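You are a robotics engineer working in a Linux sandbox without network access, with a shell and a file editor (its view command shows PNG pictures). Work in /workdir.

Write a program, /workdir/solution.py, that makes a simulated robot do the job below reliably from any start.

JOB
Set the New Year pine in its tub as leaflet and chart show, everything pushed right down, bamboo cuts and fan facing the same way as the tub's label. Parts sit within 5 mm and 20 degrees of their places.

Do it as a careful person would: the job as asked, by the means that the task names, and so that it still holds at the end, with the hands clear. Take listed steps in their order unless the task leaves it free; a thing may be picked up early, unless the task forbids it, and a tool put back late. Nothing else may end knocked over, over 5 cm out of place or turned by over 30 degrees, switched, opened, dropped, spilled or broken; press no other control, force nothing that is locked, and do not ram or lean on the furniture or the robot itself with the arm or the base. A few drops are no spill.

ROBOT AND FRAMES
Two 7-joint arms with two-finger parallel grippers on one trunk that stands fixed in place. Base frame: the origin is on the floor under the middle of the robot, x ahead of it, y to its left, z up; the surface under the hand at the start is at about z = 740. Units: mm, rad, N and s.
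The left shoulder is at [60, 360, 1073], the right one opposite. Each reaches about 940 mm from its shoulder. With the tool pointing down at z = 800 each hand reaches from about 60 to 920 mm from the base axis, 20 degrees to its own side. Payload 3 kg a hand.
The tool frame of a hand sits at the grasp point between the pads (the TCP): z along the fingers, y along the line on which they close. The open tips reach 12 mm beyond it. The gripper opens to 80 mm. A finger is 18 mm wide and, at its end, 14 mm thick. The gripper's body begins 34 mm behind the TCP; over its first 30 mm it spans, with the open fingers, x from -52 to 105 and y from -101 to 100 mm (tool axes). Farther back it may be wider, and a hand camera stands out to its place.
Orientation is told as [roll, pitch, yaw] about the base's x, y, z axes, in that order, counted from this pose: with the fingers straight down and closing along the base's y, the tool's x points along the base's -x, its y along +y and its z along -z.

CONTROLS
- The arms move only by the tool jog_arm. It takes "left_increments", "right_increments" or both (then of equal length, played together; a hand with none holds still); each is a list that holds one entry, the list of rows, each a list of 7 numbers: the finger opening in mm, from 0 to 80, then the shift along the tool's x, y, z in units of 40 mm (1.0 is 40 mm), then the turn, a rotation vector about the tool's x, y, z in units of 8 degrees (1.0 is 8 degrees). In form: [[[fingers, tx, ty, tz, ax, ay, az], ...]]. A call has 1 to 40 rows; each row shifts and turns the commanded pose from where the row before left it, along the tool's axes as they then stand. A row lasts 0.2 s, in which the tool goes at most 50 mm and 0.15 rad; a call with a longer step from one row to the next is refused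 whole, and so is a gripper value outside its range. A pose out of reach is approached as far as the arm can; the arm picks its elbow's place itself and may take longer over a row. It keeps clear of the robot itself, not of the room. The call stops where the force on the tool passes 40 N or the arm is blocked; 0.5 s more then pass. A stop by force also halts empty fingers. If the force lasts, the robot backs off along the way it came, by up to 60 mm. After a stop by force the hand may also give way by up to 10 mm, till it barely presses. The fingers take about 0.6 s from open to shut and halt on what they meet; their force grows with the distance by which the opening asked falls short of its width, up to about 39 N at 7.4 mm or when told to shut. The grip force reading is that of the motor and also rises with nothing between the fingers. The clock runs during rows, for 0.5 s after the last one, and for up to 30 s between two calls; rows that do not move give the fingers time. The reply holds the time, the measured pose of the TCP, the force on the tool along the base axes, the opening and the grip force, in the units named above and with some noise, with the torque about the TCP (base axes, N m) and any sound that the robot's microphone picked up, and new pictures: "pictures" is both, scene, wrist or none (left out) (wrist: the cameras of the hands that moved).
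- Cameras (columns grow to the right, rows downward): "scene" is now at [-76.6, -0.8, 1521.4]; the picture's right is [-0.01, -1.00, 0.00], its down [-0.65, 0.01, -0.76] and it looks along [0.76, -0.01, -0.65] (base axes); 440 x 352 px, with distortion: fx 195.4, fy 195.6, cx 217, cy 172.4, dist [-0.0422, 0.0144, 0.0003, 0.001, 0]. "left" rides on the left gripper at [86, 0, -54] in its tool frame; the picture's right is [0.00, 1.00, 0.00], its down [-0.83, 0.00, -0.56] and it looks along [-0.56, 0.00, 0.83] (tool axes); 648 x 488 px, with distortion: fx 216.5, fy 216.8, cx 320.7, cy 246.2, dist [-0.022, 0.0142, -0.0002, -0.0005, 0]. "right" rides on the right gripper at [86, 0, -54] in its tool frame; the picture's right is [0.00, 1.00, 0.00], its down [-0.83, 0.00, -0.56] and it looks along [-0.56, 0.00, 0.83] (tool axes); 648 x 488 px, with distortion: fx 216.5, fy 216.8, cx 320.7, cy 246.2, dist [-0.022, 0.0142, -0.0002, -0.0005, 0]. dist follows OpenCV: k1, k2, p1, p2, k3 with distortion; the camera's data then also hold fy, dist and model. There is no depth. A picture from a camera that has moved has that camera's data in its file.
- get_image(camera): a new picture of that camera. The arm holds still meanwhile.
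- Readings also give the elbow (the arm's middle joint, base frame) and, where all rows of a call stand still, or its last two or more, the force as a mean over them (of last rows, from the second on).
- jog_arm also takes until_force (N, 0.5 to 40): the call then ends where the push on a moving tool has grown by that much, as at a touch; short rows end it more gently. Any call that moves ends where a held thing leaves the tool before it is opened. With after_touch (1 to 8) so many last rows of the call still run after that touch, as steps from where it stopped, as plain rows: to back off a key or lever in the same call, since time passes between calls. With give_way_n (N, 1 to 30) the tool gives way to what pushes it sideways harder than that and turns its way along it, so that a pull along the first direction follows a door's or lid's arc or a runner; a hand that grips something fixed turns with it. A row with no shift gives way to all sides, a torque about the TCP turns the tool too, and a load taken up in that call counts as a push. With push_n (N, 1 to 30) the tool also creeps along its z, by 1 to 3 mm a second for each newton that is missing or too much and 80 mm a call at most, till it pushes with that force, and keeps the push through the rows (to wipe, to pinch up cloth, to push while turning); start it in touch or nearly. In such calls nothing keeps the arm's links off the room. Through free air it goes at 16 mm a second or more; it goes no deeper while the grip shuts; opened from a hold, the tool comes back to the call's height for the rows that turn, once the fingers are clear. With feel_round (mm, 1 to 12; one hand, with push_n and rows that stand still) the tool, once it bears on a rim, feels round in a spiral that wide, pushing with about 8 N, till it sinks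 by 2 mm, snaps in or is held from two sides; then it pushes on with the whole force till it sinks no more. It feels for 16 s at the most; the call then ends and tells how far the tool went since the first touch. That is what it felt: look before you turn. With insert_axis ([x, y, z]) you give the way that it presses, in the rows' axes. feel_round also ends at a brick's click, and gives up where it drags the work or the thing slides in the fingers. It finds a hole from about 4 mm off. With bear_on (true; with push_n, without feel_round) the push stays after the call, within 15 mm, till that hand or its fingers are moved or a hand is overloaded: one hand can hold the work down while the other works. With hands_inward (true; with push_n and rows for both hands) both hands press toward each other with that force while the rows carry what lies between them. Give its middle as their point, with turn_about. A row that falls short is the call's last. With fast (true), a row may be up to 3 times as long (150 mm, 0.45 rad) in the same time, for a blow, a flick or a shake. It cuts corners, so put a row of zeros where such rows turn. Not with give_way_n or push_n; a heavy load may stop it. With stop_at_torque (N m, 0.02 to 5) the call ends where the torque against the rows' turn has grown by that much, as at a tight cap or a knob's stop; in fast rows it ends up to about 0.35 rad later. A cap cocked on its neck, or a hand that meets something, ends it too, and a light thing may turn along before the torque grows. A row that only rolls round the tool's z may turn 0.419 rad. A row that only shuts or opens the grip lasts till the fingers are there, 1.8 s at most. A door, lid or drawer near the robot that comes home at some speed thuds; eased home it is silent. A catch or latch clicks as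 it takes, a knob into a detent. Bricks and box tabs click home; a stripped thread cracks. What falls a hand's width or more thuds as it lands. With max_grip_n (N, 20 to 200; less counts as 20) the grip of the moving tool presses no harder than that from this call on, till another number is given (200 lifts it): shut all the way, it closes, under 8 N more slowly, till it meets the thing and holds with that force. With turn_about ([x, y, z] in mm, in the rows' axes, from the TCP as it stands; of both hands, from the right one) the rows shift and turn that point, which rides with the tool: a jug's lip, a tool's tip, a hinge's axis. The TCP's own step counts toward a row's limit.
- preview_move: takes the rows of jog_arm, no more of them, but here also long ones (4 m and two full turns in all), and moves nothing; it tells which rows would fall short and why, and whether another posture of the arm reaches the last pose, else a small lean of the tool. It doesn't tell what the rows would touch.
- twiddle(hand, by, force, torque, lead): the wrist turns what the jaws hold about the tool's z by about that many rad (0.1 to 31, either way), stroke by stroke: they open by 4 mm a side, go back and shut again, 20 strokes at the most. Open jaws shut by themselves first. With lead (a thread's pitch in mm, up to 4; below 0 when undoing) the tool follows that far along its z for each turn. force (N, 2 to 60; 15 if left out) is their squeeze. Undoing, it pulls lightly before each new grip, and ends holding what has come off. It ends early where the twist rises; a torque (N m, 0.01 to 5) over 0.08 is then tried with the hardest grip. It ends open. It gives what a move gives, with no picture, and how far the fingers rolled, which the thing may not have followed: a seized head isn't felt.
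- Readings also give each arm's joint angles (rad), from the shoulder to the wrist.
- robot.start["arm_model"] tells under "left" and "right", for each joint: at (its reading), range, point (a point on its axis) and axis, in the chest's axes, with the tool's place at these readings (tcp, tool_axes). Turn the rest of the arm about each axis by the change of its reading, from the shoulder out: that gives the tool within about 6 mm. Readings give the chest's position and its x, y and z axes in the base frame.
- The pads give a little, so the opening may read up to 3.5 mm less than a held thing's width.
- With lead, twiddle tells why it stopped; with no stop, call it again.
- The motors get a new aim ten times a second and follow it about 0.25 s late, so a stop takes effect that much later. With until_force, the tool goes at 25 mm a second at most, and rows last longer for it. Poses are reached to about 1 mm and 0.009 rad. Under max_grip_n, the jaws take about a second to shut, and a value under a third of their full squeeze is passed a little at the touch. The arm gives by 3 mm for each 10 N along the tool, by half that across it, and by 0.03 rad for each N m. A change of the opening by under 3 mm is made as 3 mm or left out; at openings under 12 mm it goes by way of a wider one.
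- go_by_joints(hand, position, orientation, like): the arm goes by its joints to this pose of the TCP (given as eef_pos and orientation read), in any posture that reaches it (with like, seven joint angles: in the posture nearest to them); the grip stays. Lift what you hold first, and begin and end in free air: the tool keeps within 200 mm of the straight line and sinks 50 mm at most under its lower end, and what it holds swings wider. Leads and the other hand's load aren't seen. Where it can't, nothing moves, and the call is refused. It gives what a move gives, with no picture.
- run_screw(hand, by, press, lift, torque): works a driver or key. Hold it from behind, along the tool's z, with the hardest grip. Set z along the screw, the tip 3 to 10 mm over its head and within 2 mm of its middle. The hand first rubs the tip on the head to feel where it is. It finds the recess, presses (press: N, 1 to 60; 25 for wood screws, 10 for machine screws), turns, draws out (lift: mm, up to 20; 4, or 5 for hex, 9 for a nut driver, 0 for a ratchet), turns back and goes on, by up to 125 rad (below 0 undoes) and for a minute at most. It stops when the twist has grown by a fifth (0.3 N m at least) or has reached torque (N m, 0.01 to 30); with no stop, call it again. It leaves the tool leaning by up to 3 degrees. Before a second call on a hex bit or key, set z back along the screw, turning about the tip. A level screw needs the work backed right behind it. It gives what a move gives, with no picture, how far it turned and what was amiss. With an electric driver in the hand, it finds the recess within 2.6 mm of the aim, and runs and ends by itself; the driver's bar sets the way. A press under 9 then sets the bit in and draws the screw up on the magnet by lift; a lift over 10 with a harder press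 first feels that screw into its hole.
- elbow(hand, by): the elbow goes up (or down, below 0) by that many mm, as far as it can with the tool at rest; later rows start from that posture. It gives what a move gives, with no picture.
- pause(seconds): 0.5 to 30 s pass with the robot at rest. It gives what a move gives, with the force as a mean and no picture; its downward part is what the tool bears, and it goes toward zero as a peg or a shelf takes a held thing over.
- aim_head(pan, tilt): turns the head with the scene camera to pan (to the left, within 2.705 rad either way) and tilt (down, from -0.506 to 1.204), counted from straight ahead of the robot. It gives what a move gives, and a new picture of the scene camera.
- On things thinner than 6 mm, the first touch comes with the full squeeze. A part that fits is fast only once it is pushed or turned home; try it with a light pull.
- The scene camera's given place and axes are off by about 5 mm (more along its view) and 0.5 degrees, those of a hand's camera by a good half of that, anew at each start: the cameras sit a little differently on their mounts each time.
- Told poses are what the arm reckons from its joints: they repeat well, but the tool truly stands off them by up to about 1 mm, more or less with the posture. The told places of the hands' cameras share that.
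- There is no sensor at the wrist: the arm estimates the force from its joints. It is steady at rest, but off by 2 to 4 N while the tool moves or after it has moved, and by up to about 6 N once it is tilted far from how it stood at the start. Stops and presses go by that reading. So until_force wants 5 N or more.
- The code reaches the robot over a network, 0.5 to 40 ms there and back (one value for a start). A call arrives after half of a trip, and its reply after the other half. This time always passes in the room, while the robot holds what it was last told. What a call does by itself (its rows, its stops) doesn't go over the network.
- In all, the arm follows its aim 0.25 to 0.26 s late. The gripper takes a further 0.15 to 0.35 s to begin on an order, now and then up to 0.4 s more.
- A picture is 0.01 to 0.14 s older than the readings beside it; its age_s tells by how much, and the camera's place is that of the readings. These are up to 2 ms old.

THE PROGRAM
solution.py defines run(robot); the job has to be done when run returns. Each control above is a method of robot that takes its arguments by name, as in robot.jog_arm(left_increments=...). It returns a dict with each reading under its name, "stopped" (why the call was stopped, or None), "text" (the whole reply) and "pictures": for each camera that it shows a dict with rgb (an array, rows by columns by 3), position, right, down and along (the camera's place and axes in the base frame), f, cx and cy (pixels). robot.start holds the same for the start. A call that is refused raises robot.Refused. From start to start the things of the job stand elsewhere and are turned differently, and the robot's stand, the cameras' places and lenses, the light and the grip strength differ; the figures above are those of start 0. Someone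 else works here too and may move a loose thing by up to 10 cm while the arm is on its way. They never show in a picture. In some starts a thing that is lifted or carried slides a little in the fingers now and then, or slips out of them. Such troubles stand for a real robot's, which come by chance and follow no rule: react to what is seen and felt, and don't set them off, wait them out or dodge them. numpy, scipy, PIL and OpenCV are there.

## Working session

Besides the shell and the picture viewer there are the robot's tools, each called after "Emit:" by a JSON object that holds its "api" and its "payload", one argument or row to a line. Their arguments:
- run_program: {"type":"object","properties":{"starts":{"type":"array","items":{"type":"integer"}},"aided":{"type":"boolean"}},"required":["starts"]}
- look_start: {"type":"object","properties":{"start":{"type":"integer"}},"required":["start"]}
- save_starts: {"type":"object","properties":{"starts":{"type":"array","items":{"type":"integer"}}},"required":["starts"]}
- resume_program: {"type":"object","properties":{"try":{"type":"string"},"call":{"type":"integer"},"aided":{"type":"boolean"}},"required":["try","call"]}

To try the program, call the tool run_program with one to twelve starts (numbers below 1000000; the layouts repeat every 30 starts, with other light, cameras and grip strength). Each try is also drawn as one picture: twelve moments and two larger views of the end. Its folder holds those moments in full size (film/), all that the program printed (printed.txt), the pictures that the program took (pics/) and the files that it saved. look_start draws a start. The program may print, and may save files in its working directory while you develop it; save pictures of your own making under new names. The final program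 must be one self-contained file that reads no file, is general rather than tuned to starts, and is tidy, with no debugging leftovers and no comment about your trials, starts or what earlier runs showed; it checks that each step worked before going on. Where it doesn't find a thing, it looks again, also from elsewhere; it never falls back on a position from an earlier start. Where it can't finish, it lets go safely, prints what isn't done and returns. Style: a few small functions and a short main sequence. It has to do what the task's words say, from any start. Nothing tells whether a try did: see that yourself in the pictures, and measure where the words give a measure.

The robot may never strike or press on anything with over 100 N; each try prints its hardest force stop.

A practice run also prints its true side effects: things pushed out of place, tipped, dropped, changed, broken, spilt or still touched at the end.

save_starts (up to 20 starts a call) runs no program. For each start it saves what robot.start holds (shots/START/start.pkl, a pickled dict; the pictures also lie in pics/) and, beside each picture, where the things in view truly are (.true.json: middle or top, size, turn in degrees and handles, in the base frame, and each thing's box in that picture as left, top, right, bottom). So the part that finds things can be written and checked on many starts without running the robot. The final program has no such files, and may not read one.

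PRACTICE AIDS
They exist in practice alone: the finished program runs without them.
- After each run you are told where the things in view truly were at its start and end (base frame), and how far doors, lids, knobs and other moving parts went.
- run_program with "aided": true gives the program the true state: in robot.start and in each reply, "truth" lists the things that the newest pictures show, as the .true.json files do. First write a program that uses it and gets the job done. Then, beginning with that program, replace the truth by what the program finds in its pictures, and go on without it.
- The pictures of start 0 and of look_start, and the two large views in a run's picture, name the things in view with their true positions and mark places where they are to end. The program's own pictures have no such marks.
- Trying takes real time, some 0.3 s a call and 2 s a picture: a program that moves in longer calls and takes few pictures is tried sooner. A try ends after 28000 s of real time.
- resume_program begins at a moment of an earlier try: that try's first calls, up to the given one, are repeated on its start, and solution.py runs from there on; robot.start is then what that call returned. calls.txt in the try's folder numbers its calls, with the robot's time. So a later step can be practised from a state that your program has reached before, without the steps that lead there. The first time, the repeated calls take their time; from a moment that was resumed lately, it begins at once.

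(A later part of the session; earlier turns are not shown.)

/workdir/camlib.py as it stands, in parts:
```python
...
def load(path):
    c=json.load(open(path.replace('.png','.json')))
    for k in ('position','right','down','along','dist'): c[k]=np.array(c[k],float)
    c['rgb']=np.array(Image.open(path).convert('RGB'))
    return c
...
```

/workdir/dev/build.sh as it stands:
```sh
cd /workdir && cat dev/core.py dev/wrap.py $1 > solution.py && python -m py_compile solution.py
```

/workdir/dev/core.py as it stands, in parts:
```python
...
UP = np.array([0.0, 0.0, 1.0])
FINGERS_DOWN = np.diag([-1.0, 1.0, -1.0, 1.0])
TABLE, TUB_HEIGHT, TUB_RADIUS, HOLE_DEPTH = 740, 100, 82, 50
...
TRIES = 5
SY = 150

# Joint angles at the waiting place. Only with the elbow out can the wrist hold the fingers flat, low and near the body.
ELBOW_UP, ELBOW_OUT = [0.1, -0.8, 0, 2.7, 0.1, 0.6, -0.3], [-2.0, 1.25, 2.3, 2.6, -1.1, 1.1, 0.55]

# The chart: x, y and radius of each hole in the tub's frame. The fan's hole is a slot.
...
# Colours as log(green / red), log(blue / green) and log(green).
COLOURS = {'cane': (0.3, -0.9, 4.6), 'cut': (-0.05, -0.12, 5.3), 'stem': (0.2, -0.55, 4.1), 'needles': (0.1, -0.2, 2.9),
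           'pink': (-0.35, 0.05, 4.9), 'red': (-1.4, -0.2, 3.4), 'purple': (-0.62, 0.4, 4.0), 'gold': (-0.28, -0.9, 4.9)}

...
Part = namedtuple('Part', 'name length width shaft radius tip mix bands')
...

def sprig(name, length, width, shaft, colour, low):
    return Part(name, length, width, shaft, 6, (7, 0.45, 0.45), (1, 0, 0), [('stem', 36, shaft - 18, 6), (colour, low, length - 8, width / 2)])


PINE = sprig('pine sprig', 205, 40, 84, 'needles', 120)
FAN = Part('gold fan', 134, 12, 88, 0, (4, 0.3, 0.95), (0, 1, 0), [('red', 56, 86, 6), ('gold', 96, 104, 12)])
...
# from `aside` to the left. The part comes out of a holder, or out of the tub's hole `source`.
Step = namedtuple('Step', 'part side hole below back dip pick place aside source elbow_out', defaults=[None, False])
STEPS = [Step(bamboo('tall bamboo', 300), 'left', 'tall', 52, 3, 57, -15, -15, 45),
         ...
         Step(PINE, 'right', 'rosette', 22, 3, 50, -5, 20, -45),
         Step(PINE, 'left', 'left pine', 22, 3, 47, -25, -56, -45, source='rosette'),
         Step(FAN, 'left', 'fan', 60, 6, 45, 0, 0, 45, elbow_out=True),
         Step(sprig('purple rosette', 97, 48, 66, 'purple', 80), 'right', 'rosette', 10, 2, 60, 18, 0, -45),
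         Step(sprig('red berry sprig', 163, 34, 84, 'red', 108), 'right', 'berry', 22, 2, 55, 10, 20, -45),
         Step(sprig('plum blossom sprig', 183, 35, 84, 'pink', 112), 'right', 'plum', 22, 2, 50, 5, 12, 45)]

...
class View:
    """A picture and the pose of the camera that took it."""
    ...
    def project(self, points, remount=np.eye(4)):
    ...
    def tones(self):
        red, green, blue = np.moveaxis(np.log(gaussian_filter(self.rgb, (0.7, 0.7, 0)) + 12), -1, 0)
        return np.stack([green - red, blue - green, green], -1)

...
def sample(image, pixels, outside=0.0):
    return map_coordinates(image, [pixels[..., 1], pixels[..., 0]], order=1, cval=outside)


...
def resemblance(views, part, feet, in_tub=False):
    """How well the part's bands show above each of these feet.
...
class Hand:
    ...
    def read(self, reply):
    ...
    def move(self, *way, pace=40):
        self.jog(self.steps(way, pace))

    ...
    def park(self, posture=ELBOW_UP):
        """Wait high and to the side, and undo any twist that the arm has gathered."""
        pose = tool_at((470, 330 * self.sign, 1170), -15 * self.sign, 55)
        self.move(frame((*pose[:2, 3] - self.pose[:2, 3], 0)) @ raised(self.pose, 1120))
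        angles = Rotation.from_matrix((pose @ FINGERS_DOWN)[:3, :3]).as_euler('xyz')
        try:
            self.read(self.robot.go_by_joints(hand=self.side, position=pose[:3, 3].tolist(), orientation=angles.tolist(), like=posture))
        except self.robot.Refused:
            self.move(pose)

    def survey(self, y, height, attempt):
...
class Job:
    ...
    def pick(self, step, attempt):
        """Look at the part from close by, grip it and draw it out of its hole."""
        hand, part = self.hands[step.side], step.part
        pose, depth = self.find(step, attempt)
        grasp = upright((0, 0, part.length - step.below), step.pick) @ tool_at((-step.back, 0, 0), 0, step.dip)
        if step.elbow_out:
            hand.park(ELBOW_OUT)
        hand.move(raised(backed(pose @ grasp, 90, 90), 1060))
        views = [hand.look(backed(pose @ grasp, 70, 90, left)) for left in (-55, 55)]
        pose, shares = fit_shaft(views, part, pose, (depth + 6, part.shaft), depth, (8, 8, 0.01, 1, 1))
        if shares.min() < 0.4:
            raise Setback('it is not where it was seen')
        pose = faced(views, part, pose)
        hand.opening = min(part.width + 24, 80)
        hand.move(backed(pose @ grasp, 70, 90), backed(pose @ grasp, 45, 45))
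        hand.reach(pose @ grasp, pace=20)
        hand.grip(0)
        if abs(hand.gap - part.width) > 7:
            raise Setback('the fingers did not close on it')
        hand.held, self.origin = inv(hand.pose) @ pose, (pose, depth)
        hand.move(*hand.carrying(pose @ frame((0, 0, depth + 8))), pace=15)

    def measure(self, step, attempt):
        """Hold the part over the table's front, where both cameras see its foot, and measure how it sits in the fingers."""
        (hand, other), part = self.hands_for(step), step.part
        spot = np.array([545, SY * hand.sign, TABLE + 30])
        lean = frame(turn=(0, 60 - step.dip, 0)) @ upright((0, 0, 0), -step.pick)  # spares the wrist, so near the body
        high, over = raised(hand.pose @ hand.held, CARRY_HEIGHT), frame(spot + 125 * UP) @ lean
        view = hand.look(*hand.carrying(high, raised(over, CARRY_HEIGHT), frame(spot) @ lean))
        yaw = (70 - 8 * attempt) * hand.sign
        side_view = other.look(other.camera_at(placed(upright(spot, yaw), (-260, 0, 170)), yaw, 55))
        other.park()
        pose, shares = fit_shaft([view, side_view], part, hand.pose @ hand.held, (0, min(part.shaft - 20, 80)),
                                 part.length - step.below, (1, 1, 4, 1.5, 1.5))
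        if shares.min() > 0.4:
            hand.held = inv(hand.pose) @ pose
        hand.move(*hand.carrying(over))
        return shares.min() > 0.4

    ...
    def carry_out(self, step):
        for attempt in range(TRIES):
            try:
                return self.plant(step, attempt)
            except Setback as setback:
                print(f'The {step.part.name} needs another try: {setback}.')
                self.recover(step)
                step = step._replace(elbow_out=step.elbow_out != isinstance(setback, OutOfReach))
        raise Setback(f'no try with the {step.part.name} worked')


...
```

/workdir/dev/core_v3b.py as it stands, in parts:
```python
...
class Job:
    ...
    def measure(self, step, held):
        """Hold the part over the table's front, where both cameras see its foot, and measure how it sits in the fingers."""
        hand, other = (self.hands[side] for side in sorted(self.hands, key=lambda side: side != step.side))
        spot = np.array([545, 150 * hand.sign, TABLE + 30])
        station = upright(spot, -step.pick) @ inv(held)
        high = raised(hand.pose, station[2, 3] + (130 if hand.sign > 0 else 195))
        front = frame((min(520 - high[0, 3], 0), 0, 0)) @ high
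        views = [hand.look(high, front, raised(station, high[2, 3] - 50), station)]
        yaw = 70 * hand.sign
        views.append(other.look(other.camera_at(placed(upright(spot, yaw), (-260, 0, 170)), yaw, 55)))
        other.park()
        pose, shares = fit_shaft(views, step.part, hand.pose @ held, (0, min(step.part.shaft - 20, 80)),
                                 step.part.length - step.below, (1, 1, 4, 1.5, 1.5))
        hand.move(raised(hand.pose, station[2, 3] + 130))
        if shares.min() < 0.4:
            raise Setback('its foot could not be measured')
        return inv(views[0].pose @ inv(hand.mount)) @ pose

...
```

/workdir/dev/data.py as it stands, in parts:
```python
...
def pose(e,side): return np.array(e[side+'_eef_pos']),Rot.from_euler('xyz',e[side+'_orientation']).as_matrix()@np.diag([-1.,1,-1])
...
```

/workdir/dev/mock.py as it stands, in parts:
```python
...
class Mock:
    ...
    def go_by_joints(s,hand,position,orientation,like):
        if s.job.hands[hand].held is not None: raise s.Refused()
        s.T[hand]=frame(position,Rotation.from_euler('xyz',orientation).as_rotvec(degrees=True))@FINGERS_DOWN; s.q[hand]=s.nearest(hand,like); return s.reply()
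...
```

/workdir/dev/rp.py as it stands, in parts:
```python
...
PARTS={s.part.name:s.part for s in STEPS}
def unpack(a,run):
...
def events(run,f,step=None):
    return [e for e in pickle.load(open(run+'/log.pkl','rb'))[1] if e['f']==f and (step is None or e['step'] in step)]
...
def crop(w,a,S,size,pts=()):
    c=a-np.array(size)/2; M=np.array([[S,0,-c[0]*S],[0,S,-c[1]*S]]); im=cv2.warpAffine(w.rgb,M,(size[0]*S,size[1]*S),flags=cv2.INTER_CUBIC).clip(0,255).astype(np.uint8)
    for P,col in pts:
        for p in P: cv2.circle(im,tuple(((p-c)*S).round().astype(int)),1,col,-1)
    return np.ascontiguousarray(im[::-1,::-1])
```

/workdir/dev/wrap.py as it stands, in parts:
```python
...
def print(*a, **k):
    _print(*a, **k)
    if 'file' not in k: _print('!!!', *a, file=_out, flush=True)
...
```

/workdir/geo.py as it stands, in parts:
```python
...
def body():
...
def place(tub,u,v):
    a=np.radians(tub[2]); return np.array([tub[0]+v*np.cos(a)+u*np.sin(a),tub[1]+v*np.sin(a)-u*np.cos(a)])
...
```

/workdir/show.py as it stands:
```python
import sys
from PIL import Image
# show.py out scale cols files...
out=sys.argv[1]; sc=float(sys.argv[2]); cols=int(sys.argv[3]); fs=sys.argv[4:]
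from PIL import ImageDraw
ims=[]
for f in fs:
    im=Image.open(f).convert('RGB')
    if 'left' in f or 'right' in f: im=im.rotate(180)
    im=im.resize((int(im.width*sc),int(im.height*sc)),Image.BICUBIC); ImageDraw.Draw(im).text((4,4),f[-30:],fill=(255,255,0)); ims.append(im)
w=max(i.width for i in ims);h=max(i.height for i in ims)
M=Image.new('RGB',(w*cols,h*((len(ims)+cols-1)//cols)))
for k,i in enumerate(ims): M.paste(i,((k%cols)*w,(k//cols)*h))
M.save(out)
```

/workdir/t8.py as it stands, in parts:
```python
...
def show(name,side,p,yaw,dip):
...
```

View /workdir/start0/pics/000_scene.png

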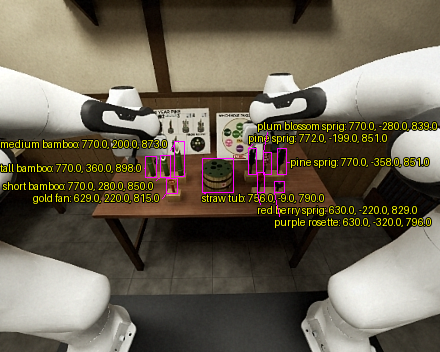

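```bash
cd /workdir && cp dev/core.py dev/core_v4a.py && python - <<'E'
s=open('dev/core.py').read()
s=s.replace("SY = 150\n","")
s=s.replace("np.array([545, SY * hand.sign, TABLE + 30])","np.array([545, 150 * hand.sign, TABLE + 30])")
s=s.replace("""# Joint angles at the waiting place. Only with the elbow out can the wrist hold the fingers flat, low and near the body.
ELBOW_UP, ELBOW_OUT = [0.1, -0.8, 0, 2.7, 0.1, 0.6, -0.3], [-2.0, 1.25, 2.3, 2.6, -1.1, 1.1, 0.55]
""","""# Postures at the waiting place, as joint angles.
ELBOW_UP = [0.1, -0.8, 0, 2.7, 0.1, 0.6, -0.3]
SHOULDER_TURNED = [-0.7, -0.8, 0.7, 2.7, 1.2, 0.6, -1.1]  # leaves the shoulder room to head far across the table
ELBOW_OUT = [-2.0, 1.25, 2.3, 2.6, -1.1, 1.1, 0.55]  # lets the wrist hold the fingers flat, low and near the body
""")
s=s.replace("aside source elbow_out', defaults=[None, False])","aside posture source', defaults=[ELBOW_UP, None])")
s=s.replace("-25, -56, -45, source='rosette')","-25, -56, -45, SHOULDER_TURNED, source='rosette')")
s=s.replace("0, 0, 45, elbow_out=True)","0, 0, 45, ELBOW_OUT)")
s=s.replace("""        if step.elbow_out:
            hand.park(ELBOW_OUT)
""","""        if step.posture is not ELBOW_UP:
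            hand.park(step.posture)
""")
s=s.replace("""                step = step._replace(elbow_out=step.elbow_out != isinstance(setback, OutOfReach))
""","""                if isinstance(setback, OutOfReach):
                    step = step._replace(posture=ELBOW_UP if step.posture is ELBOW_OUT else ELBOW_OUT)
""")
s=s.replace("""        angles = Rotation.from_matrix((pose @ FINGERS_DOWN)[:3, :3]).as_euler('xyz')
        try:
            self.read(self.robot.go_by_joints(hand=self.side, position=pose[:3, 3].tolist(), orientation=angles.tolist(), like=posture))
        except self.robot.Refused:
            self.move(pose)
""","""        position, angles = pose[:3, 3].tolist(), Rotation.from_matrix((pose @ FINGERS_DOWN)[:3, :3]).as_euler('xyz').tolist()
        for _ in range(2):
            with suppress(self.robot.Refused):
                return self.read(self.robot.go_by_joints(hand=self.side, position=position, orientation=angles, like=posture))
            self.move(pose)
""")
open('dev/core.py','w').write(s)
E
cd dev && time python mock.py "range(10)"
```

```text
0 [0.25 0.25 0.25 0.25 0.25 0.25 0.25 0.25 0.25 0.25 0.25 0.25] ((np.float64(0.25), 'q4', 'measure.look', 'r'), (692, -48, -35)) ((np.float64(0.25), 'q4', 'measure.look', 'r'), (692, 45, -35))
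1 [0.17 0.17 0.18 0.18 0.25 0.25 0.25 0.25 0.25 0.25 0.25 0.25] ((np.float64(0.17), 'q7', 'aim.look', 'l'), (692, -48, 35)) ((np.float64(0.18), 'q7', 'aim.look', 'l'), (770, 45, 35))
2 [0.25 0.25 0.25 0.25 0.25 0.25 0.25 0.25 0.25 0.25 0.25 0.25] ((np.float64(0.25), 'q4', 'measure.look', 'r'), (692, -48, -35)) ((np.float64(0.25), 'q4', 'measure.look', 'r'), (692, 45, -35))
3 [0.02 0.17 0.25 0.25 0.25 0.25 0.25 0.25 0.25 0.25 0.25 0.25] ((np.float64(0.02), 'q1', 'insert.feel', 'r'), (770, -48, 0)) ((np.float64(0.25), 'q4', 'measure.look', 'l'), (692, -48, 35))
4 [0.25 0.25 0.25 0.25 0.25 0.25 0.25 0.25 0.25 0.25 0.25 0.25] ((np.float64(0.25), 'q4', 'measure.look', 'l'), (692, -48, -35)) ((np.float64(0.25), 'q4', 'measure.look', 'l'), (692, 45, -35))
5 [0.25 0.25 0.25 0.25 0.25 0.25 0.25 0.25 0.25 0.25 0.25 0.25] ((np.float64(0.25), 'q4', 'measure.look', 'r'), (692, -48, -35)) ((np.float64(0.25), 'q4', 'measure.look', 'r'), (692, 45, -35))
6 [-0.11 -0.11 -0.1  -0.1   0.04  0.04  0.04  0.04  0.04  0.04  0.04  0.04] ((np.float64(-0.11), 'q7', 'aim.look', 'l'), (692, 45, 35)) ((np.float64(-0.1), 'q7', 'aim.look', 'l'), (770, -48, 35))
7 [0.14 0.14 0.14 0.14 0.14 0.14 0.14 0.14 0.14 0.14 0.14 0.14] ((np.float64(0.14), 'q7', 'measure.look', 'r'), (692, -48, -35)) ((np.float64(0.14), 'q7', 'measure.look', 'r'), (692, 45, -35))
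8 [-0.66 -0.61 -0.61 -0.56 -0.42 -0.42 -0.42 -0.42 -0.42 -0.42 -0.42 -0.42] ((np.float64(-0.66), 'q3', 'let_go', 'r'), (692, 45, -35)) ((np.float64(-0.56), 'q3', 'let_go', 'r'), (770, -48, -35))
9 [-0.37  0.25  0.25  0.25  0.25  0.25  0.25  0.25  0.25  0.25  0.25  0.25] ((np.float64(-0.37), 'q4', 'let_go', 'r'), (770, 45, -35)) ((np.float64(0.25), 'q4', 'measure.look', 'l'), (692, -48, 35))
real	0m6.576s
user	0m6.554s
sys	0m0.131s
```

```bash
cd /workdir/dev && cat > p1.py <<'E'
from rp import *
rows=[]
for run in sys.argv[1:]:
    r=[]
    for e in events(run,'resemblance'):
        a=e['args']
        if a[1]['name']!='purple rosette': continue
        V=unpack(a[0],run); t=e['truth']['purple rosette']; c=np.array(t['centre'])
        for w in V:
            r.append(crop(w,w.project(c+25*UP),4,(50,60)))
            P=c+np.array([0,0,40.]); T=w.tones()
            pts=np.array([P+[dx,dy,dz] for dx in(-10,0,10) for dy in (-12,0,12) for dz in (0,)])
            px=w.project(pts); print(run[-12:],e['n'],np.array([np.median(sample(T[...,k],px)) for k in range(3)]),np.array([np.std(sample(T[...,k],px)) for k in range(3)]),np.max(e['result']) if e['result'] is not None else None)
    rows.append(np.hstack(r[:9]+[r[0]*0]*(9-len(r))))
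cv2.imwrite('../v.png',np.vstack(rows)[...,::-1])
E
python p1.py ../runs/017_start5 ../runs/017_start7; ls ../runs/01[3-6]* -d; grep -c . ../runs/01[3-7]*/dev.txt; grep "=====" ../runs/01[3-7]*/dev.txt | grep ros
```

```text
s/017_start5 57 [-0.61  0.54  3.16] [0.22 0.18 0.61] None
s/017_start5 57 [-0.58  0.32  2.74] [0.29 0.23 0.51] None
s/017_start5 57 [-0.68  0.62  3.54] [0.27 0.23 0.74] None
s/017_start5 68 [-0.57  0.51  2.95] [0.25 0.22 0.64] None
s/017_start5 68 [-0.6   0.38  3.03] [0.27 0.24 0.5 ] None
s/017_start5 68 [-0.61  0.59  3.71] [0.22 0.19 0.78] None
s/017_start5 90 [-0.71  0.48  3.12] [0.27 0.21 0.57] 0.12386792419376655
s/017_start5 93 [-0.66  0.47  3.67] [0.21 0.17 0.67] 0.23295490267956526
s/017_start7 57 [-0.72  0.39  2.91] [0.26 0.15 0.5 ] None
s/017_start7 57 [-0.64  0.3   2.83] [0.29 0.2  0.59] None
s/017_start7 57 [-0.66  0.44  3.4 ] [0.22 0.16 0.58] None
s/017_start7 79 [-0.65  0.53  3.25] [0.2  0.19 0.72] 0.10572379652900052
s/017_start7 82 [-0.58  0.31  3.66] [0.21 0.17 0.68] 0.259225451161494
../runs/013_start1
../runs/014_start10
../runs/014_start2
../runs/014_start9
../runs/015_start10
../runs/015_start2
../runs/015_start9
../runs/016_start5
../runs/016_start8
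../runs/013_start1/dev.txt:154
../runs/014_start10/dev.txt:163
../runs/014_start2/dev.txt:167
../runs/014_start9/dev.txt:90
../runs/015_start10/dev.txt:144
../runs/015_start2/dev.txt:143
../runs/015_start9/dev.txt:156
../runs/016_start5/dev.txt:47
../runs/016_start8/dev.txt:47
../runs/017_start5/dev.txt:63
../runs/017_start7/dev.txt:56
../runs/013_start1/dev.txt:===== 7 purple rosette right 420.6
../runs/017_start5/dev.txt:===== 1 purple rosette right 128.6
../runs/017_start7/dev.txt:===== 1 purple rosette right 128.8
```

View /workdir/v.png

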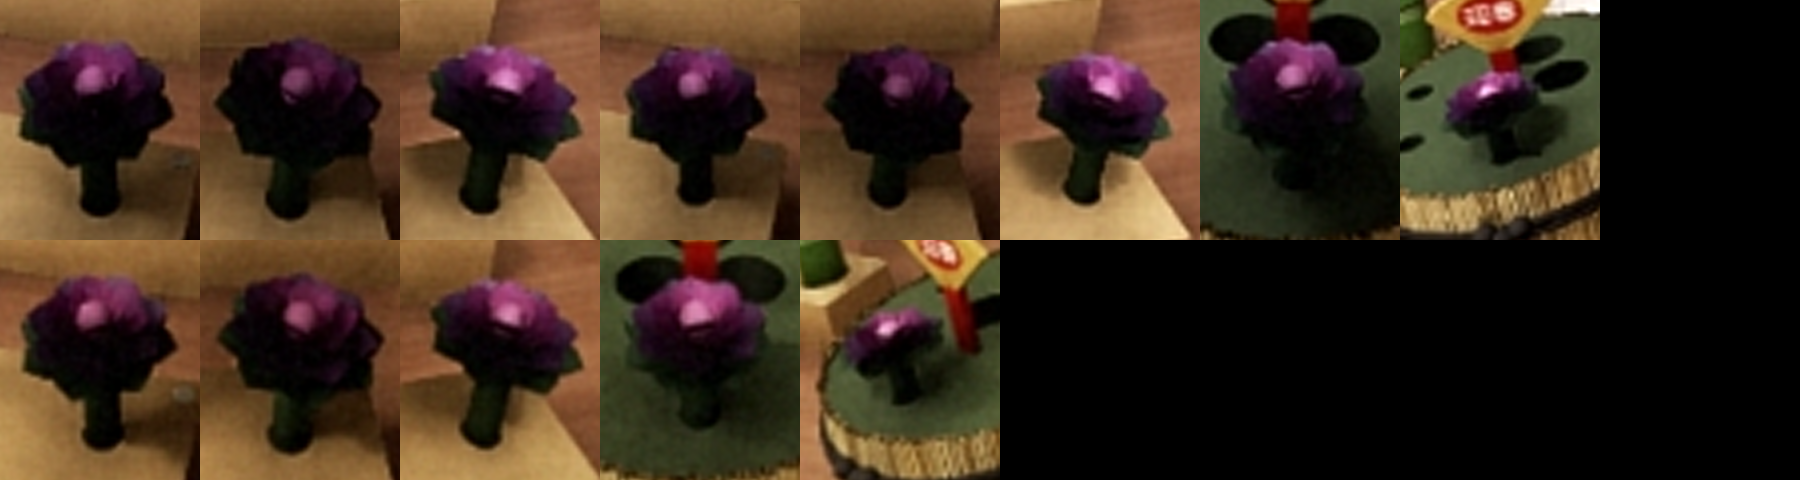

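```bash
cd /workdir/dev && cat > p2.py <<'E'
from rp import *
import collections
runs=sorted(glob.glob('../runs/01[3-8]_*'))
D=collections.defaultdict(list); S=[]
for run in runs:
    try: ev=events(run,'spot_part')
    except Exception as x: print(run,x); continue
    for e in ev:
        V=unpack(e['args'][0],run); name=e['args'][1]['name']; sign=e['args'][3]
        tr=dict(e['truth']); items=[(n,t) for n,t in tr.items() if n in PARTS and n!='pine sprig']+[('pine sprig',t) for t in e['pines'] or []]
        items=[(n,np.array([*t['centre'][:2],748.])) for n,t in items if t['centre'][1]*sign>150 and abs(t['centre'][2]-748-PARTS[n].length/2)<4]
        S.append((run,e['n'],[(w.file,w.pose,w.focal,w.centre,w.dist) for w in V],sign,items,e['args'][2]))
        for w in V:
            T=w.tones()
            for n,f in items:
                zs=np.arange(36,PARTS[n].length+12,4); px=w.project(f+zs[:,None]*UP)
                D[n].append(np.array([sample(T[...,k],px,np.nan) for k in range(3)]).T)
pickle.dump(S,open('surveys.pkl','wb'))
for n in ('purple rosette','red berry sprig','plum blossom sprig','pine sprig','gold fan'):
    A=np.array(D[n]); print(n,len(A)); st=1 if 'ros' in n else 2
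    for z,m,s in list(zip(np.arange(36,400,4),np.nanmedian(A,0),np.nanstd(A,0)))[::st]: print('  ',z,m,s)
E
python p2.py
```

```text
../runs/015_start9 Ran out of input
purple rosette 45
   36 [ 0.07 -0.36  3.03] [0.09 0.2  0.31]
   40 [ 0.16 -0.42  3.13] [0.08 0.17 0.33]
   44 [ 0.17 -0.48  3.26] [0.08 0.17 0.32]
   48 [ 0.18 -0.54  3.29] [0.08 0.16 0.32]
   52 [ 0.17 -0.47  3.29] [0.06 0.16 0.32]
   56 [ 0.16 -0.32  3.04] [0.07 0.16 0.32]
   60 [ 0.1  -0.15  2.87] [0.1  0.15 0.26]
   64 [0.01 0.01 2.79] [0.13 0.17 0.15]
   68 [-0.16  0.16  2.74] [0.12 0.14 0.11]
   72 [-0.2   0.17  2.68] [0.09 0.09 0.09]
   76 [-0.18  0.12  2.6 ] [0.1  0.08 0.11]
   80 [-0.44  0.25  2.61] [0.14 0.12 0.11]
   84 [-0.7   0.44  3.07] [0.07 0.11 0.24]
   88 [-0.6   0.35  4.11] [0.09 0.04 0.36]
   92 [-0.55  0.33  4.53] [0.09 0.06 0.33]
   96 [-0.64  0.4   4.46] [0.1  0.1  0.36]
   100 [-0.81  0.57  4.05] [0.1  0.07 0.36]
   104 [-0.63  0.41  4.18] [0.1  0.13 0.34]
   108 [-0.41 -0.19  4.49] [0.06 0.11 0.23]
red berry sprig 60
   36 [ 0.12 -0.55  3.34] [0.1  0.11 0.19]
   44 [ 0.18 -0.6   3.62] [0.06 0.05 0.17]
   52 [ 0.2  -0.61  3.75] [0.04 0.05 0.15]
   60 [ 0.21 -0.62  3.85] [0.04 0.05 0.15]
   68 [ 0.23 -0.62  3.88] [0.04 0.04 0.16]
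   76 [ 0.23 -0.61  3.89] [0.04 0.05 0.19]
   84 [ 0.23 -0.55  3.44] [0.08 0.11 0.32]
   92 [ 0.04 -0.52  3.27] [0.19 0.19 0.34]
   100 [-0.89 -0.21  3.04] [0.51 0.1  0.24]
   108 [-1.37 -0.08  3.22] [0.22 0.05 0.37]
   116 [-1.42 -0.07  2.95] [0.23 0.04 0.51]
   124 [-1.43 -0.1   3.16] [0.23 0.06 0.38]
   132 [-1.53 -0.06  3.19] [0.21 0.03 0.4 ]
   140 [-1.54 -0.08  3.2 ] [0.28 0.04 0.51]
   148 [-1.58 -0.09  3.36] [0.22 0.04 0.36]
   156 [-1.29 -0.09  3.96] [0.31 0.06 0.45]
   164 [-0.63 -0.29  4.55] [0.2  0.08 0.43]
   172 [-0.35 -0.34  4.72] [0.06 0.11 0.24]
plum blossom sprig 63
   36 [-0.08 -0.71  3.8 ] [0.08 0.07 0.25]
   44 [ 0.11 -0.65  3.85] [0.04 0.07 0.15]
   52 [ 0.13 -0.63  4.02] [0.04 0.05 0.15]
   60 [ 0.15 -0.6   4.1 ] [0.05 0.05 0.15]
   68 [ 0.17 -0.58  4.18] [0.04 0.05 0.14]
   76 [ 0.18 -0.58  4.21] [0.04 0.05 0.15]
   84 [ 0.15 -0.55  4.07] [0.05 0.05 0.2 ]
   92 [-0.37 -0.41  3.87] [0.12 0.1  0.23]
   100 [-0.44  0.03  4.66] [0.09 0.05 0.34]
   108 [-0.43  0.08  4.75] [0.07 0.05 0.23]
   116 [-0.37  0.05  4.4 ] [0.11 0.06 0.51]
   124 [-0.44  0.08  4.79] [0.07 0.04 0.31]
   132 [-0.43  0.06  4.33] [0.11 0.04 0.63]
   140 [-0.16 -0.    5.31] [0.05 0.03 0.43]
   148 [-0.24  0.    4.66] [0.1  0.05 0.34]
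   156 [-0.41  0.07  4.46] [0.12 0.09 0.33]
   164 [-0.43  0.07  4.97] [0.13 0.05 0.5 ]
   172 [-0.2  -0.08  4.84] [0.22 0.11 0.61]
   180 [-0.16 -0.16  4.86] [0.17 0.12 0.39]
   188 [-0.09 -0.14  5.29] [0.21 0.17 0.53]
pine sprig 87
   36 [-0.06 -0.69  3.75] [0.13 0.1  0.27]
   44 [ 0.12 -0.62  3.89] [0.1  0.06 0.15]
   52 [ 0.14 -0.61  4.04] [0.06 0.07 0.13]
   60 [ 0.17 -0.58  4.13] [0.05 0.06 0.13]
   68 [ 0.18 -0.56  4.2 ] [0.05 0.05 0.13]
   76 [ 0.19 -0.56  4.23] [0.05 0.05 0.13]
   84 [ 0.1  -0.5   4.09] [0.06 0.06 0.18]
   92 [-0.26 -0.43  3.23] [0.07 0.1  0.23]
   100 [ 0.07 -0.36  3.05] [0.07 0.13 0.18]
   108 [ 0.12 -0.25  2.88] [0.07 0.11 0.2 ]
   116 [ 0.13 -0.18  2.8 ] [0.08 0.1  0.14]
   124 [ 0.13 -0.18  2.8 ] [0.09 0.1  0.14]
   132 [ 0.1  -0.13  2.73] [0.08 0.09 0.12]
   140 [ 0.11 -0.15  2.75] [0.08 0.08 0.12]
   148 [ 0.09 -0.14  2.75] [0.08 0.08 0.13]
   156 [ 0.09 -0.12  2.73] [0.06 0.06 0.12]
   164 [ 0.11 -0.15  2.77] [0.07 0.07 0.1 ]
   172 [ 0.12 -0.14  2.79] [0.07 0.08 0.12]
   180 [ 0.1  -0.16  2.78] [0.07 0.06 0.09]
   188 [ 0.15 -0.33  3.08] [0.1  0.11 0.2 ]
   196 [ 0.18 -0.52  3.82] [0.14 0.13 0.31]
   204 [-0.07 -0.4   4.43] [0.15 0.17 0.52]
   212 [-0.19 -0.37  4.51] [0.21 0.17 0.64]
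gold fan 150
   36 [-0.72 -0.49  4.05] [0.28 0.07 0.42]
   44 [-1.47 -0.36  3.33] [0.07 0.06 0.12]
   52 [-1.47 -0.36  3.46] [0.07 0.04 0.12]
   60 [-1.49 -0.35  3.52] [0.06 0.04 0.12]
   68 [-1.52 -0.33  3.5 ] [0.05 0.04 0.11]
   76 [-1.54 -0.31  3.48] [0.06 0.04 0.12]
   84 [-1.54 -0.4   3.46] [0.09 0.11 0.14]
   92 [-0.42 -0.87  4.74] [0.09 0.07 0.19]
   100 [-0.48 -0.82  4.67] [0.13 0.04 0.23]
   108 [-0.62 -0.13  4.61] [0.22 0.07 0.4 ]
   116 [-0.43 -0.12  4.87] [0.07 0.05 0.19]
   124 [-0.97 -0.75  4.07] [0.27 0.11 0.38]
   132 [-0.14 -0.57  5.32] [0.04 0.07 0.12]
   140 [-0.16 -0.36  5.23] [0.11 0.08 0.57]
```

```bash
cd /workdir/dev && python - <<'E'
s=open('core.py').read()
s=s.replace("""def sprig(name, length, width, shaft, colour, low):
    return Part(name, length, width, shaft, 6, (7, 0.45, 0.45), (1, 0, 0), [('stem', 36, shaft - 18, 6), (colour, low, length - 8, width / 2)])
""","""def sprig(name, length, width, shaft, *crown):
    return Part(name, length, width, shaft, 6, (7, 0.45, 0.45), (1, 0, 0), [('stem', 42, shaft - 10, 6), (*crown, width / 2)])
""")
s=s.replace("'needles', 120)","'needles', 115, 185)").replace("'purple', 80)","'purple', 88, 102)").replace("'red', 108)","'red', 108, 152)").replace("'pink', 112)","'pink', 105, 168)")
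s=s.replace("'stem': (0.2, -0.55, 4.1)","'stem': (0.18, -0.55, 3.75)").replace("'purple': (-0.62, 0.4, 4.0)","'purple': (-0.63, 0.4, 4.2)").replace("'red': (-1.4, -0.2, 3.4)","'red': (-1.45, -0.2, 3.35)")
open('core.py','w').write(s)
E
cat > p3.py <<'E'
from rp import *
import collections
S=pickle.load(open('surveys.pkl','rb')); R=collections.defaultdict(list)
View.tones=(lambda f:lambda s:s.__dict__.setdefault('_t',None) if s.__dict__.get('_t') is not None else s.__dict__.__setitem__('_t',f(s)) or s._t)(View.tones)
for run,n,W,sign,items,tub in S:
    V=[View(dict(rgb=np.array(Image.open(f).convert('RGB')),f=fo[0],fy=fo[1],cx=c[0],cy=c[1],dist=d),p) for f,p,fo,c,d in W]
    feet=np.stack(np.meshgrid(np.arange(550,900,3.0),sign*np.arange(60,480,3.0),748),-1).reshape(-1,3)
    feet=feet[norm(feet[:,:2]-tub[:2,3],axis=1)>97]
    for name in PARTS:
        if (sign>0)!=('bamboo' in name or 'fan' in name): continue
        sc=resemblance(V,PARTS[name],feet); F=[f for k,f in items if k==name]
        d=np.array([norm(feet-f,axis=1) for f in F]+[np.full(len(feet),999)])
        false=sc[d.min(0)>40].max()
        for k,f in enumerate(F):
            j=(sc*(d[k]<40)).argmax(); R[name].append((sc[j],false,*(feet[j]-f)[:2]))
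        if not F: R[name].append((np.nan,false,np.nan,np.nan))
for name,r in R.items():
    r=np.array(r); print(f'{name:20s}',len(r),'true',np.nanpercentile(r[:,0],[0,50,100]),'false max',r[:,1].max().round(2),'dx',np.nanpercentile(r[:,2],[0,50,100]),'dy',np.nanpercentile(r[:,3],[0,50,100]))
E
time python p3.py
```

```text
tall bamboo          50 true [0.36 0.75 0.83] false max 0.53 dx [-16.   2.   5.] dy [-3.  0.  3.]
short bamboo         50 true [0.76 0.85 0.86] false max 0.6 dx [-4. -1.  2.] dy [-1. -1.  2.]
medium bamboo        50 true [0.5  0.67 0.85] false max 0.58 dx [-7.  2.  5.] dy [-2. -2.  4.]
gold fan             50 true [0.42 0.5  0.56] false max 0.07 dx [-4. -4. -1.] dy [-1.  2.  2.]
pine sprig           33 true [0.55 0.64 0.73] false max 0.2 dx [-4.  0.  3.] dy [-2.  1.  1.]
purple rosette       21 true [0.24 0.33 0.44] false max 0.23 dx [-2.  1.  1.] dy [-1.  2.  5.]
red berry sprig      21 true [0.5  0.57 0.6 ] false max 0.14 dx [-2. -2.  3.] dy [-1.  1.  1.]
plum blossom sprig   21 true [0.44 0.5  0.54] false max 0.19 dx [-4.  2.  5.] dy [-2.  1.  1.]
real	1m51.503s
user	1m47.370s
sys	0m3.655s
```

```bash
cd /workdir/dev && cat > p4.py <<'E'
from rp import *
import collections
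S=pickle.load(open('surveys.pkl','rb')); R=collections.defaultdict(list)
View.tones=(lambda f:lambda s:s._t if s.__dict__.get('_t') is not None else s.__dict__.__setitem__('_t',f(s)) or s._t)(View.tones)
for run,n,W,sign,items,tub in S:
    V=[View(dict(rgb=np.array(Image.open(f).convert('RGB')),f=fo[0],fy=fo[1],cx=c[0],cy=c[1],dist=d),p) for f,p,fo,c,d in W]
    for name,f in items:
        if name not in sys.argv[1:]: continue
        P=PARTS[name]; feet=f+np.stack(np.meshgrid(np.arange(-18,19,3.0),np.arange(-6,7,3.0),0),-1).reshape(-1,3)
        sc=resemblance(V,P,feet); j=sc.argmax()
        print(run[-11:],n,name[:6],[k[:3] for k,_ in items],round(sc[j],2),feet[j]-f,[resemblance(V,P._replace(bands=[b]),f[None])[0].round(2).item() for b in P.bands])
E
python p4.py 'tall bamboo' 'purple rosette' 'medium bamboo'
```

```text
/013_start1 21 tall b ['tal', 'med', 'sho', 'gol'] 0.81 [0. 0. 0.] [0.93, 0.59, 0.95]
/013_start1 21 medium ['tal', 'med', 'sho', 'gol'] 0.79 [-3.  0.  0.] [0.8, 0.64, 0.95]
/013_start1 46 medium ['med', 'sho', 'gol'] 0.56 [0. 0. 0.] [0.78, 0.62, 0.37]
/013_start1 71 medium ['med', 'gol'] 0.56 [ 3. -3.  0.] [0.79, 0.64, 0.34]
/013_start1 95 purple ['plu', 'red', 'pur', 'pin', 'pin'] 0.46 [0. 0. 0.] [0.66, 0.31]
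/013_start1 120 purple ['plu', 'red', 'pur', 'pin'] 0.42 [0. 0. 0.] [0.57, 0.31]
/013_start1 189 purple ['plu', 'red', 'pur'] 0.42 [0. 0. 0.] [0.59, 0.29]
014_start10 43 tall b ['tal', 'med', 'sho', 'gol'] 0.83 [3. 3. 0.] [0.94, 0.62, 0.97]
014_start10 43 medium ['tal', 'med', 'sho', 'gol'] 0.8 [0. 0. 0.] [0.81, 0.66, 0.97]
014_start10 89 medium ['med', 'sho', 'gol'] 0.56 [0. 0. 0.] [0.81, 0.66, 0.33]
014_start10 134 medium ['med', 'gol'] 0.56 [0. 0. 0.] [0.82, 0.67, 0.33]
014_start10 180 purple ['plu', 'red', 'pur', 'pin', 'pin'] 0.32 [-3.  0.  0.] [0.42, 0.23]
014_start10 225 purple ['plu', 'red', 'pur', 'pin'] 0.31 [0. 0. 0.] [0.4, 0.24]
/014_start2 44 tall b ['tal', 'med', 'sho', 'gol'] 0.81 [0. 0. 0.] [0.9, 0.62, 0.96]
/014_start2 44 medium ['tal', 'med', 'sho', 'gol'] 0.82 [ 6. -3.  0.] [0.79, 0.72, 0.95]
/014_start2 90 medium ['med', 'sho', 'gol'] 0.53 [-3.  0.  0.] [0.79, 0.56, 0.32]
/014_start2 135 medium ['med', 'gol'] 0.54 [ 6. -3.  0.] [0.8, 0.61, 0.32]
/014_start2 181 purple ['plu', 'red', 'pur', 'pin', 'pin'] 0.24 [0. 6. 0.] [0.29, 0.18]
/014_start2 225 purple ['plu', 'red', 'pur', 'pin'] 0.26 [0. 6. 0.] [0.36, 0.18]
/014_start9 43 tall b ['tal', 'med', 'sho', 'gol'] 0.8 [0. 0. 0.] [0.94, 0.56, 0.96]
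/014_start9 43 medium ['tal', 'med', 'sho', 'gol'] 0.79 [6. 0. 0.] [0.78, 0.65, 0.95]
/014_start9 88 medium ['med', 'sho', 'gol'] 0.54 [3. 0. 0.] [0.78, 0.65, 0.3]
015_start10 25 tall b ['tal', 'med', 'sho', 'gol'] 0.82 [6. 3. 0.] [0.95, 0.59, 0.96]
015_start10 25 medium ['tal', 'med', 'sho', 'gol'] 0.8 [3. 0. 0.] [0.8, 0.65, 0.96]
015_start10 54 medium ['med', 'sho', 'gol'] 0.56 [3. 0. 0.] [0.8, 0.66, 0.33]
015_start10 84 medium ['med', 'gol'] 0.56 [3. 0. 0.] [0.8, 0.65, 0.33]
015_start10 114 purple ['plu', 'red', 'pur', 'pin', 'pin'] 0.35 [0. 3. 0.] [0.44, 0.22]
015_start10 144 purple ['plu', 'red', 'pur', 'pin'] 0.35 [0. 3. 0.] [0.45, 0.21]
/015_start2 25 tall b ['tal', 'med', 'sho', 'gol'] 0.83 [3. 0. 0.] [0.89, 0.66, 0.97]
/015_start2 25 medium ['tal', 'med', 'sho', 'gol'] 0.82 [ 3. -3.  0.] [0.79, 0.73, 0.95]
/015_start2 54 medium ['med', 'sho', 'gol'] 0.54 [0. 0. 0.] [0.8, 0.6, 0.32]
/015_start2 84 medium ['med', 'gol'] 0.54 [-3.  0.  0.] [0.8, 0.61, 0.32]
/015_start2 114 purple ['plu', 'red', 'pur', 'pin', 'pin'] 0.26 [0. 6. 0.] [0.32, 0.18]
/015_start2 144 purple ['plu', 'red', 'pur', 'pin'] 0.24 [0. 0. 0.] [0.32, 0.19]
/016_start5 25 tall b ['tal', 'med', 'sho', 'gol'] 0.8 [3. 3. 0.] [0.93, 0.54, 0.97]
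/016_start5 25 medium ['tal', 'med', 'sho', 'gol'] 0.84 [3. 0. 0.] [0.83, 0.73, 0.97]
/016_start5 42 tall b ['tal', 'med', 'sho', 'gol'] 0.49 [-9.  0.  0.] [0.93, 0.23, 0.44]
/016_start5 42 medium ['tal', 'med', 'sho', 'gol'] 0.79 [0. 0. 0.] [0.85, 0.73, 0.81]
/016_start5 59 tall b ['tal', 'med', 'sho', 'gol'] 0.52 [-6.  0.  0.] [0.92, 0.65, 0.22]
/016_start5 59 medium ['tal', 'med', 'sho', 'gol'] 0.83 [0. 0. 0.] [0.84, 0.7, 0.97]
/016_start5 76 tall b ['tal', 'med', 'sho', 'gol'] 0.49 [-12.   0.   0.] [0.93, 0.12, 0.72]
/016_start5 76 medium ['tal', 'med', 'sho', 'gol'] 0.65 [-9.  3.  0.] [0.83, 0.71, 0.32]
/016_start5 93 tall b ['tal', 'med', 'sho', 'gol'] 0.42 [-15.   0.   0.] [0.93, 0.26, 0.23]
/016_start5 93 medium ['tal', 'med', 'sho', 'gol'] 0.74 [0. 0. 0.] [0.84, 0.73, 0.67]
/016_start8 25 tall b ['tal', 'med', 'sho', 'gol'] 0.71 [3. 3. 0.] [0.91, 0.43, 0.88]
/016_start8 25 medium ['tal', 'med', 'sho', 'gol'] 0.7 [3. 0. 0.] [0.7, 0.54, 0.9]
/016_start8 42 tall b ['tal', 'med', 'sho', 'gol'] 0.39 [-6.  0.  0.] [0.92, 0.19, 0.33]
/016_start8 42 medium ['tal', 'med', 'sho', 'gol'] 0.61 [-6.  3.  0.] [0.72, 0.54, 0.54]
/016_start8 59 tall b ['tal', 'med', 'sho', 'gol'] 0.45 [-9. -3.  0.] [0.92, 0.48, 0.18]
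/016_start8 59 medium ['tal', 'med', 'sho', 'gol'] 0.7 [0. 0. 0.] [0.73, 0.52, 0.9]
/016_start8 76 tall b ['tal', 'med', 'sho', 'gol'] 0.48 [6. 0. 0.] [0.91, 0.16, 0.73]
/016_start8 76 medium ['tal', 'med', 'sho', 'gol'] 0.5 [-6.  0.  0.] [0.7, 0.5, 0.29]
/016_start8 93 tall b ['tal', 'med', 'sho', 'gol'] 0.36 [-15.   0.   0.] [0.92, 0.11, 0.43]
/016_start8 93 medium ['tal', 'med', 'sho', 'gol'] 0.61 [-6.  0.  0.] [0.71, 0.51, 0.56]
/017_start5 25 tall b ['tal', 'med', 'sho', 'gol'] 0.8 [3. 3. 0.] [0.93, 0.54, 0.97]
/017_start5 25 medium ['tal', 'med', 'sho', 'gol'] 0.84 [3. 0. 0.] [0.84, 0.74, 0.97]
/017_start5 57 purple ['plu', 'red', 'pur', 'pin', 'pin'] 0.28 [-3.  3.  0.] [0.32, 0.2]
/017_start5 68 purple ['plu', 'red', 'pur', 'pin', 'pin'] 0.29 [-3.  3.  0.] [0.27, 0.26]
/017_start7 25 tall b ['tal', 'med', 'sho', 'gol'] 0.83 [3. 0. 0.] [0.9, 0.65, 0.96]
/017_start7 25 medium ['tal', 'med', 'sho', 'gol'] 0.82 [3. 0. 0.] [0.8, 0.72, 0.95]
/017_start7 57 purple ['plu', 'red', 'pur', 'pin', 'pin'] 0.36 [0. 0. 0.] [0.51, 0.25]
/018_start7 41 purple ['plu', 'red', 'pur', 'pin', 'pin'] 0.34 [0. 0. 0.] [0.47, 0.24]
```

```bash
cd /workdir/dev && python - <<'E'
import pickle,subprocess
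S=pickle.load(open('surveys.pkl','rb'))
F=[]
for run,n,W,*_ in S:
    if ('016_start8' in run and n in (25,93)) or ('015_start2' in run and n in (54,114)): F+=[w[0] for w in W]
subprocess.run(['python','../show.py','../v.png','0.8','3']+F)
E
```

```text
(no output)
```

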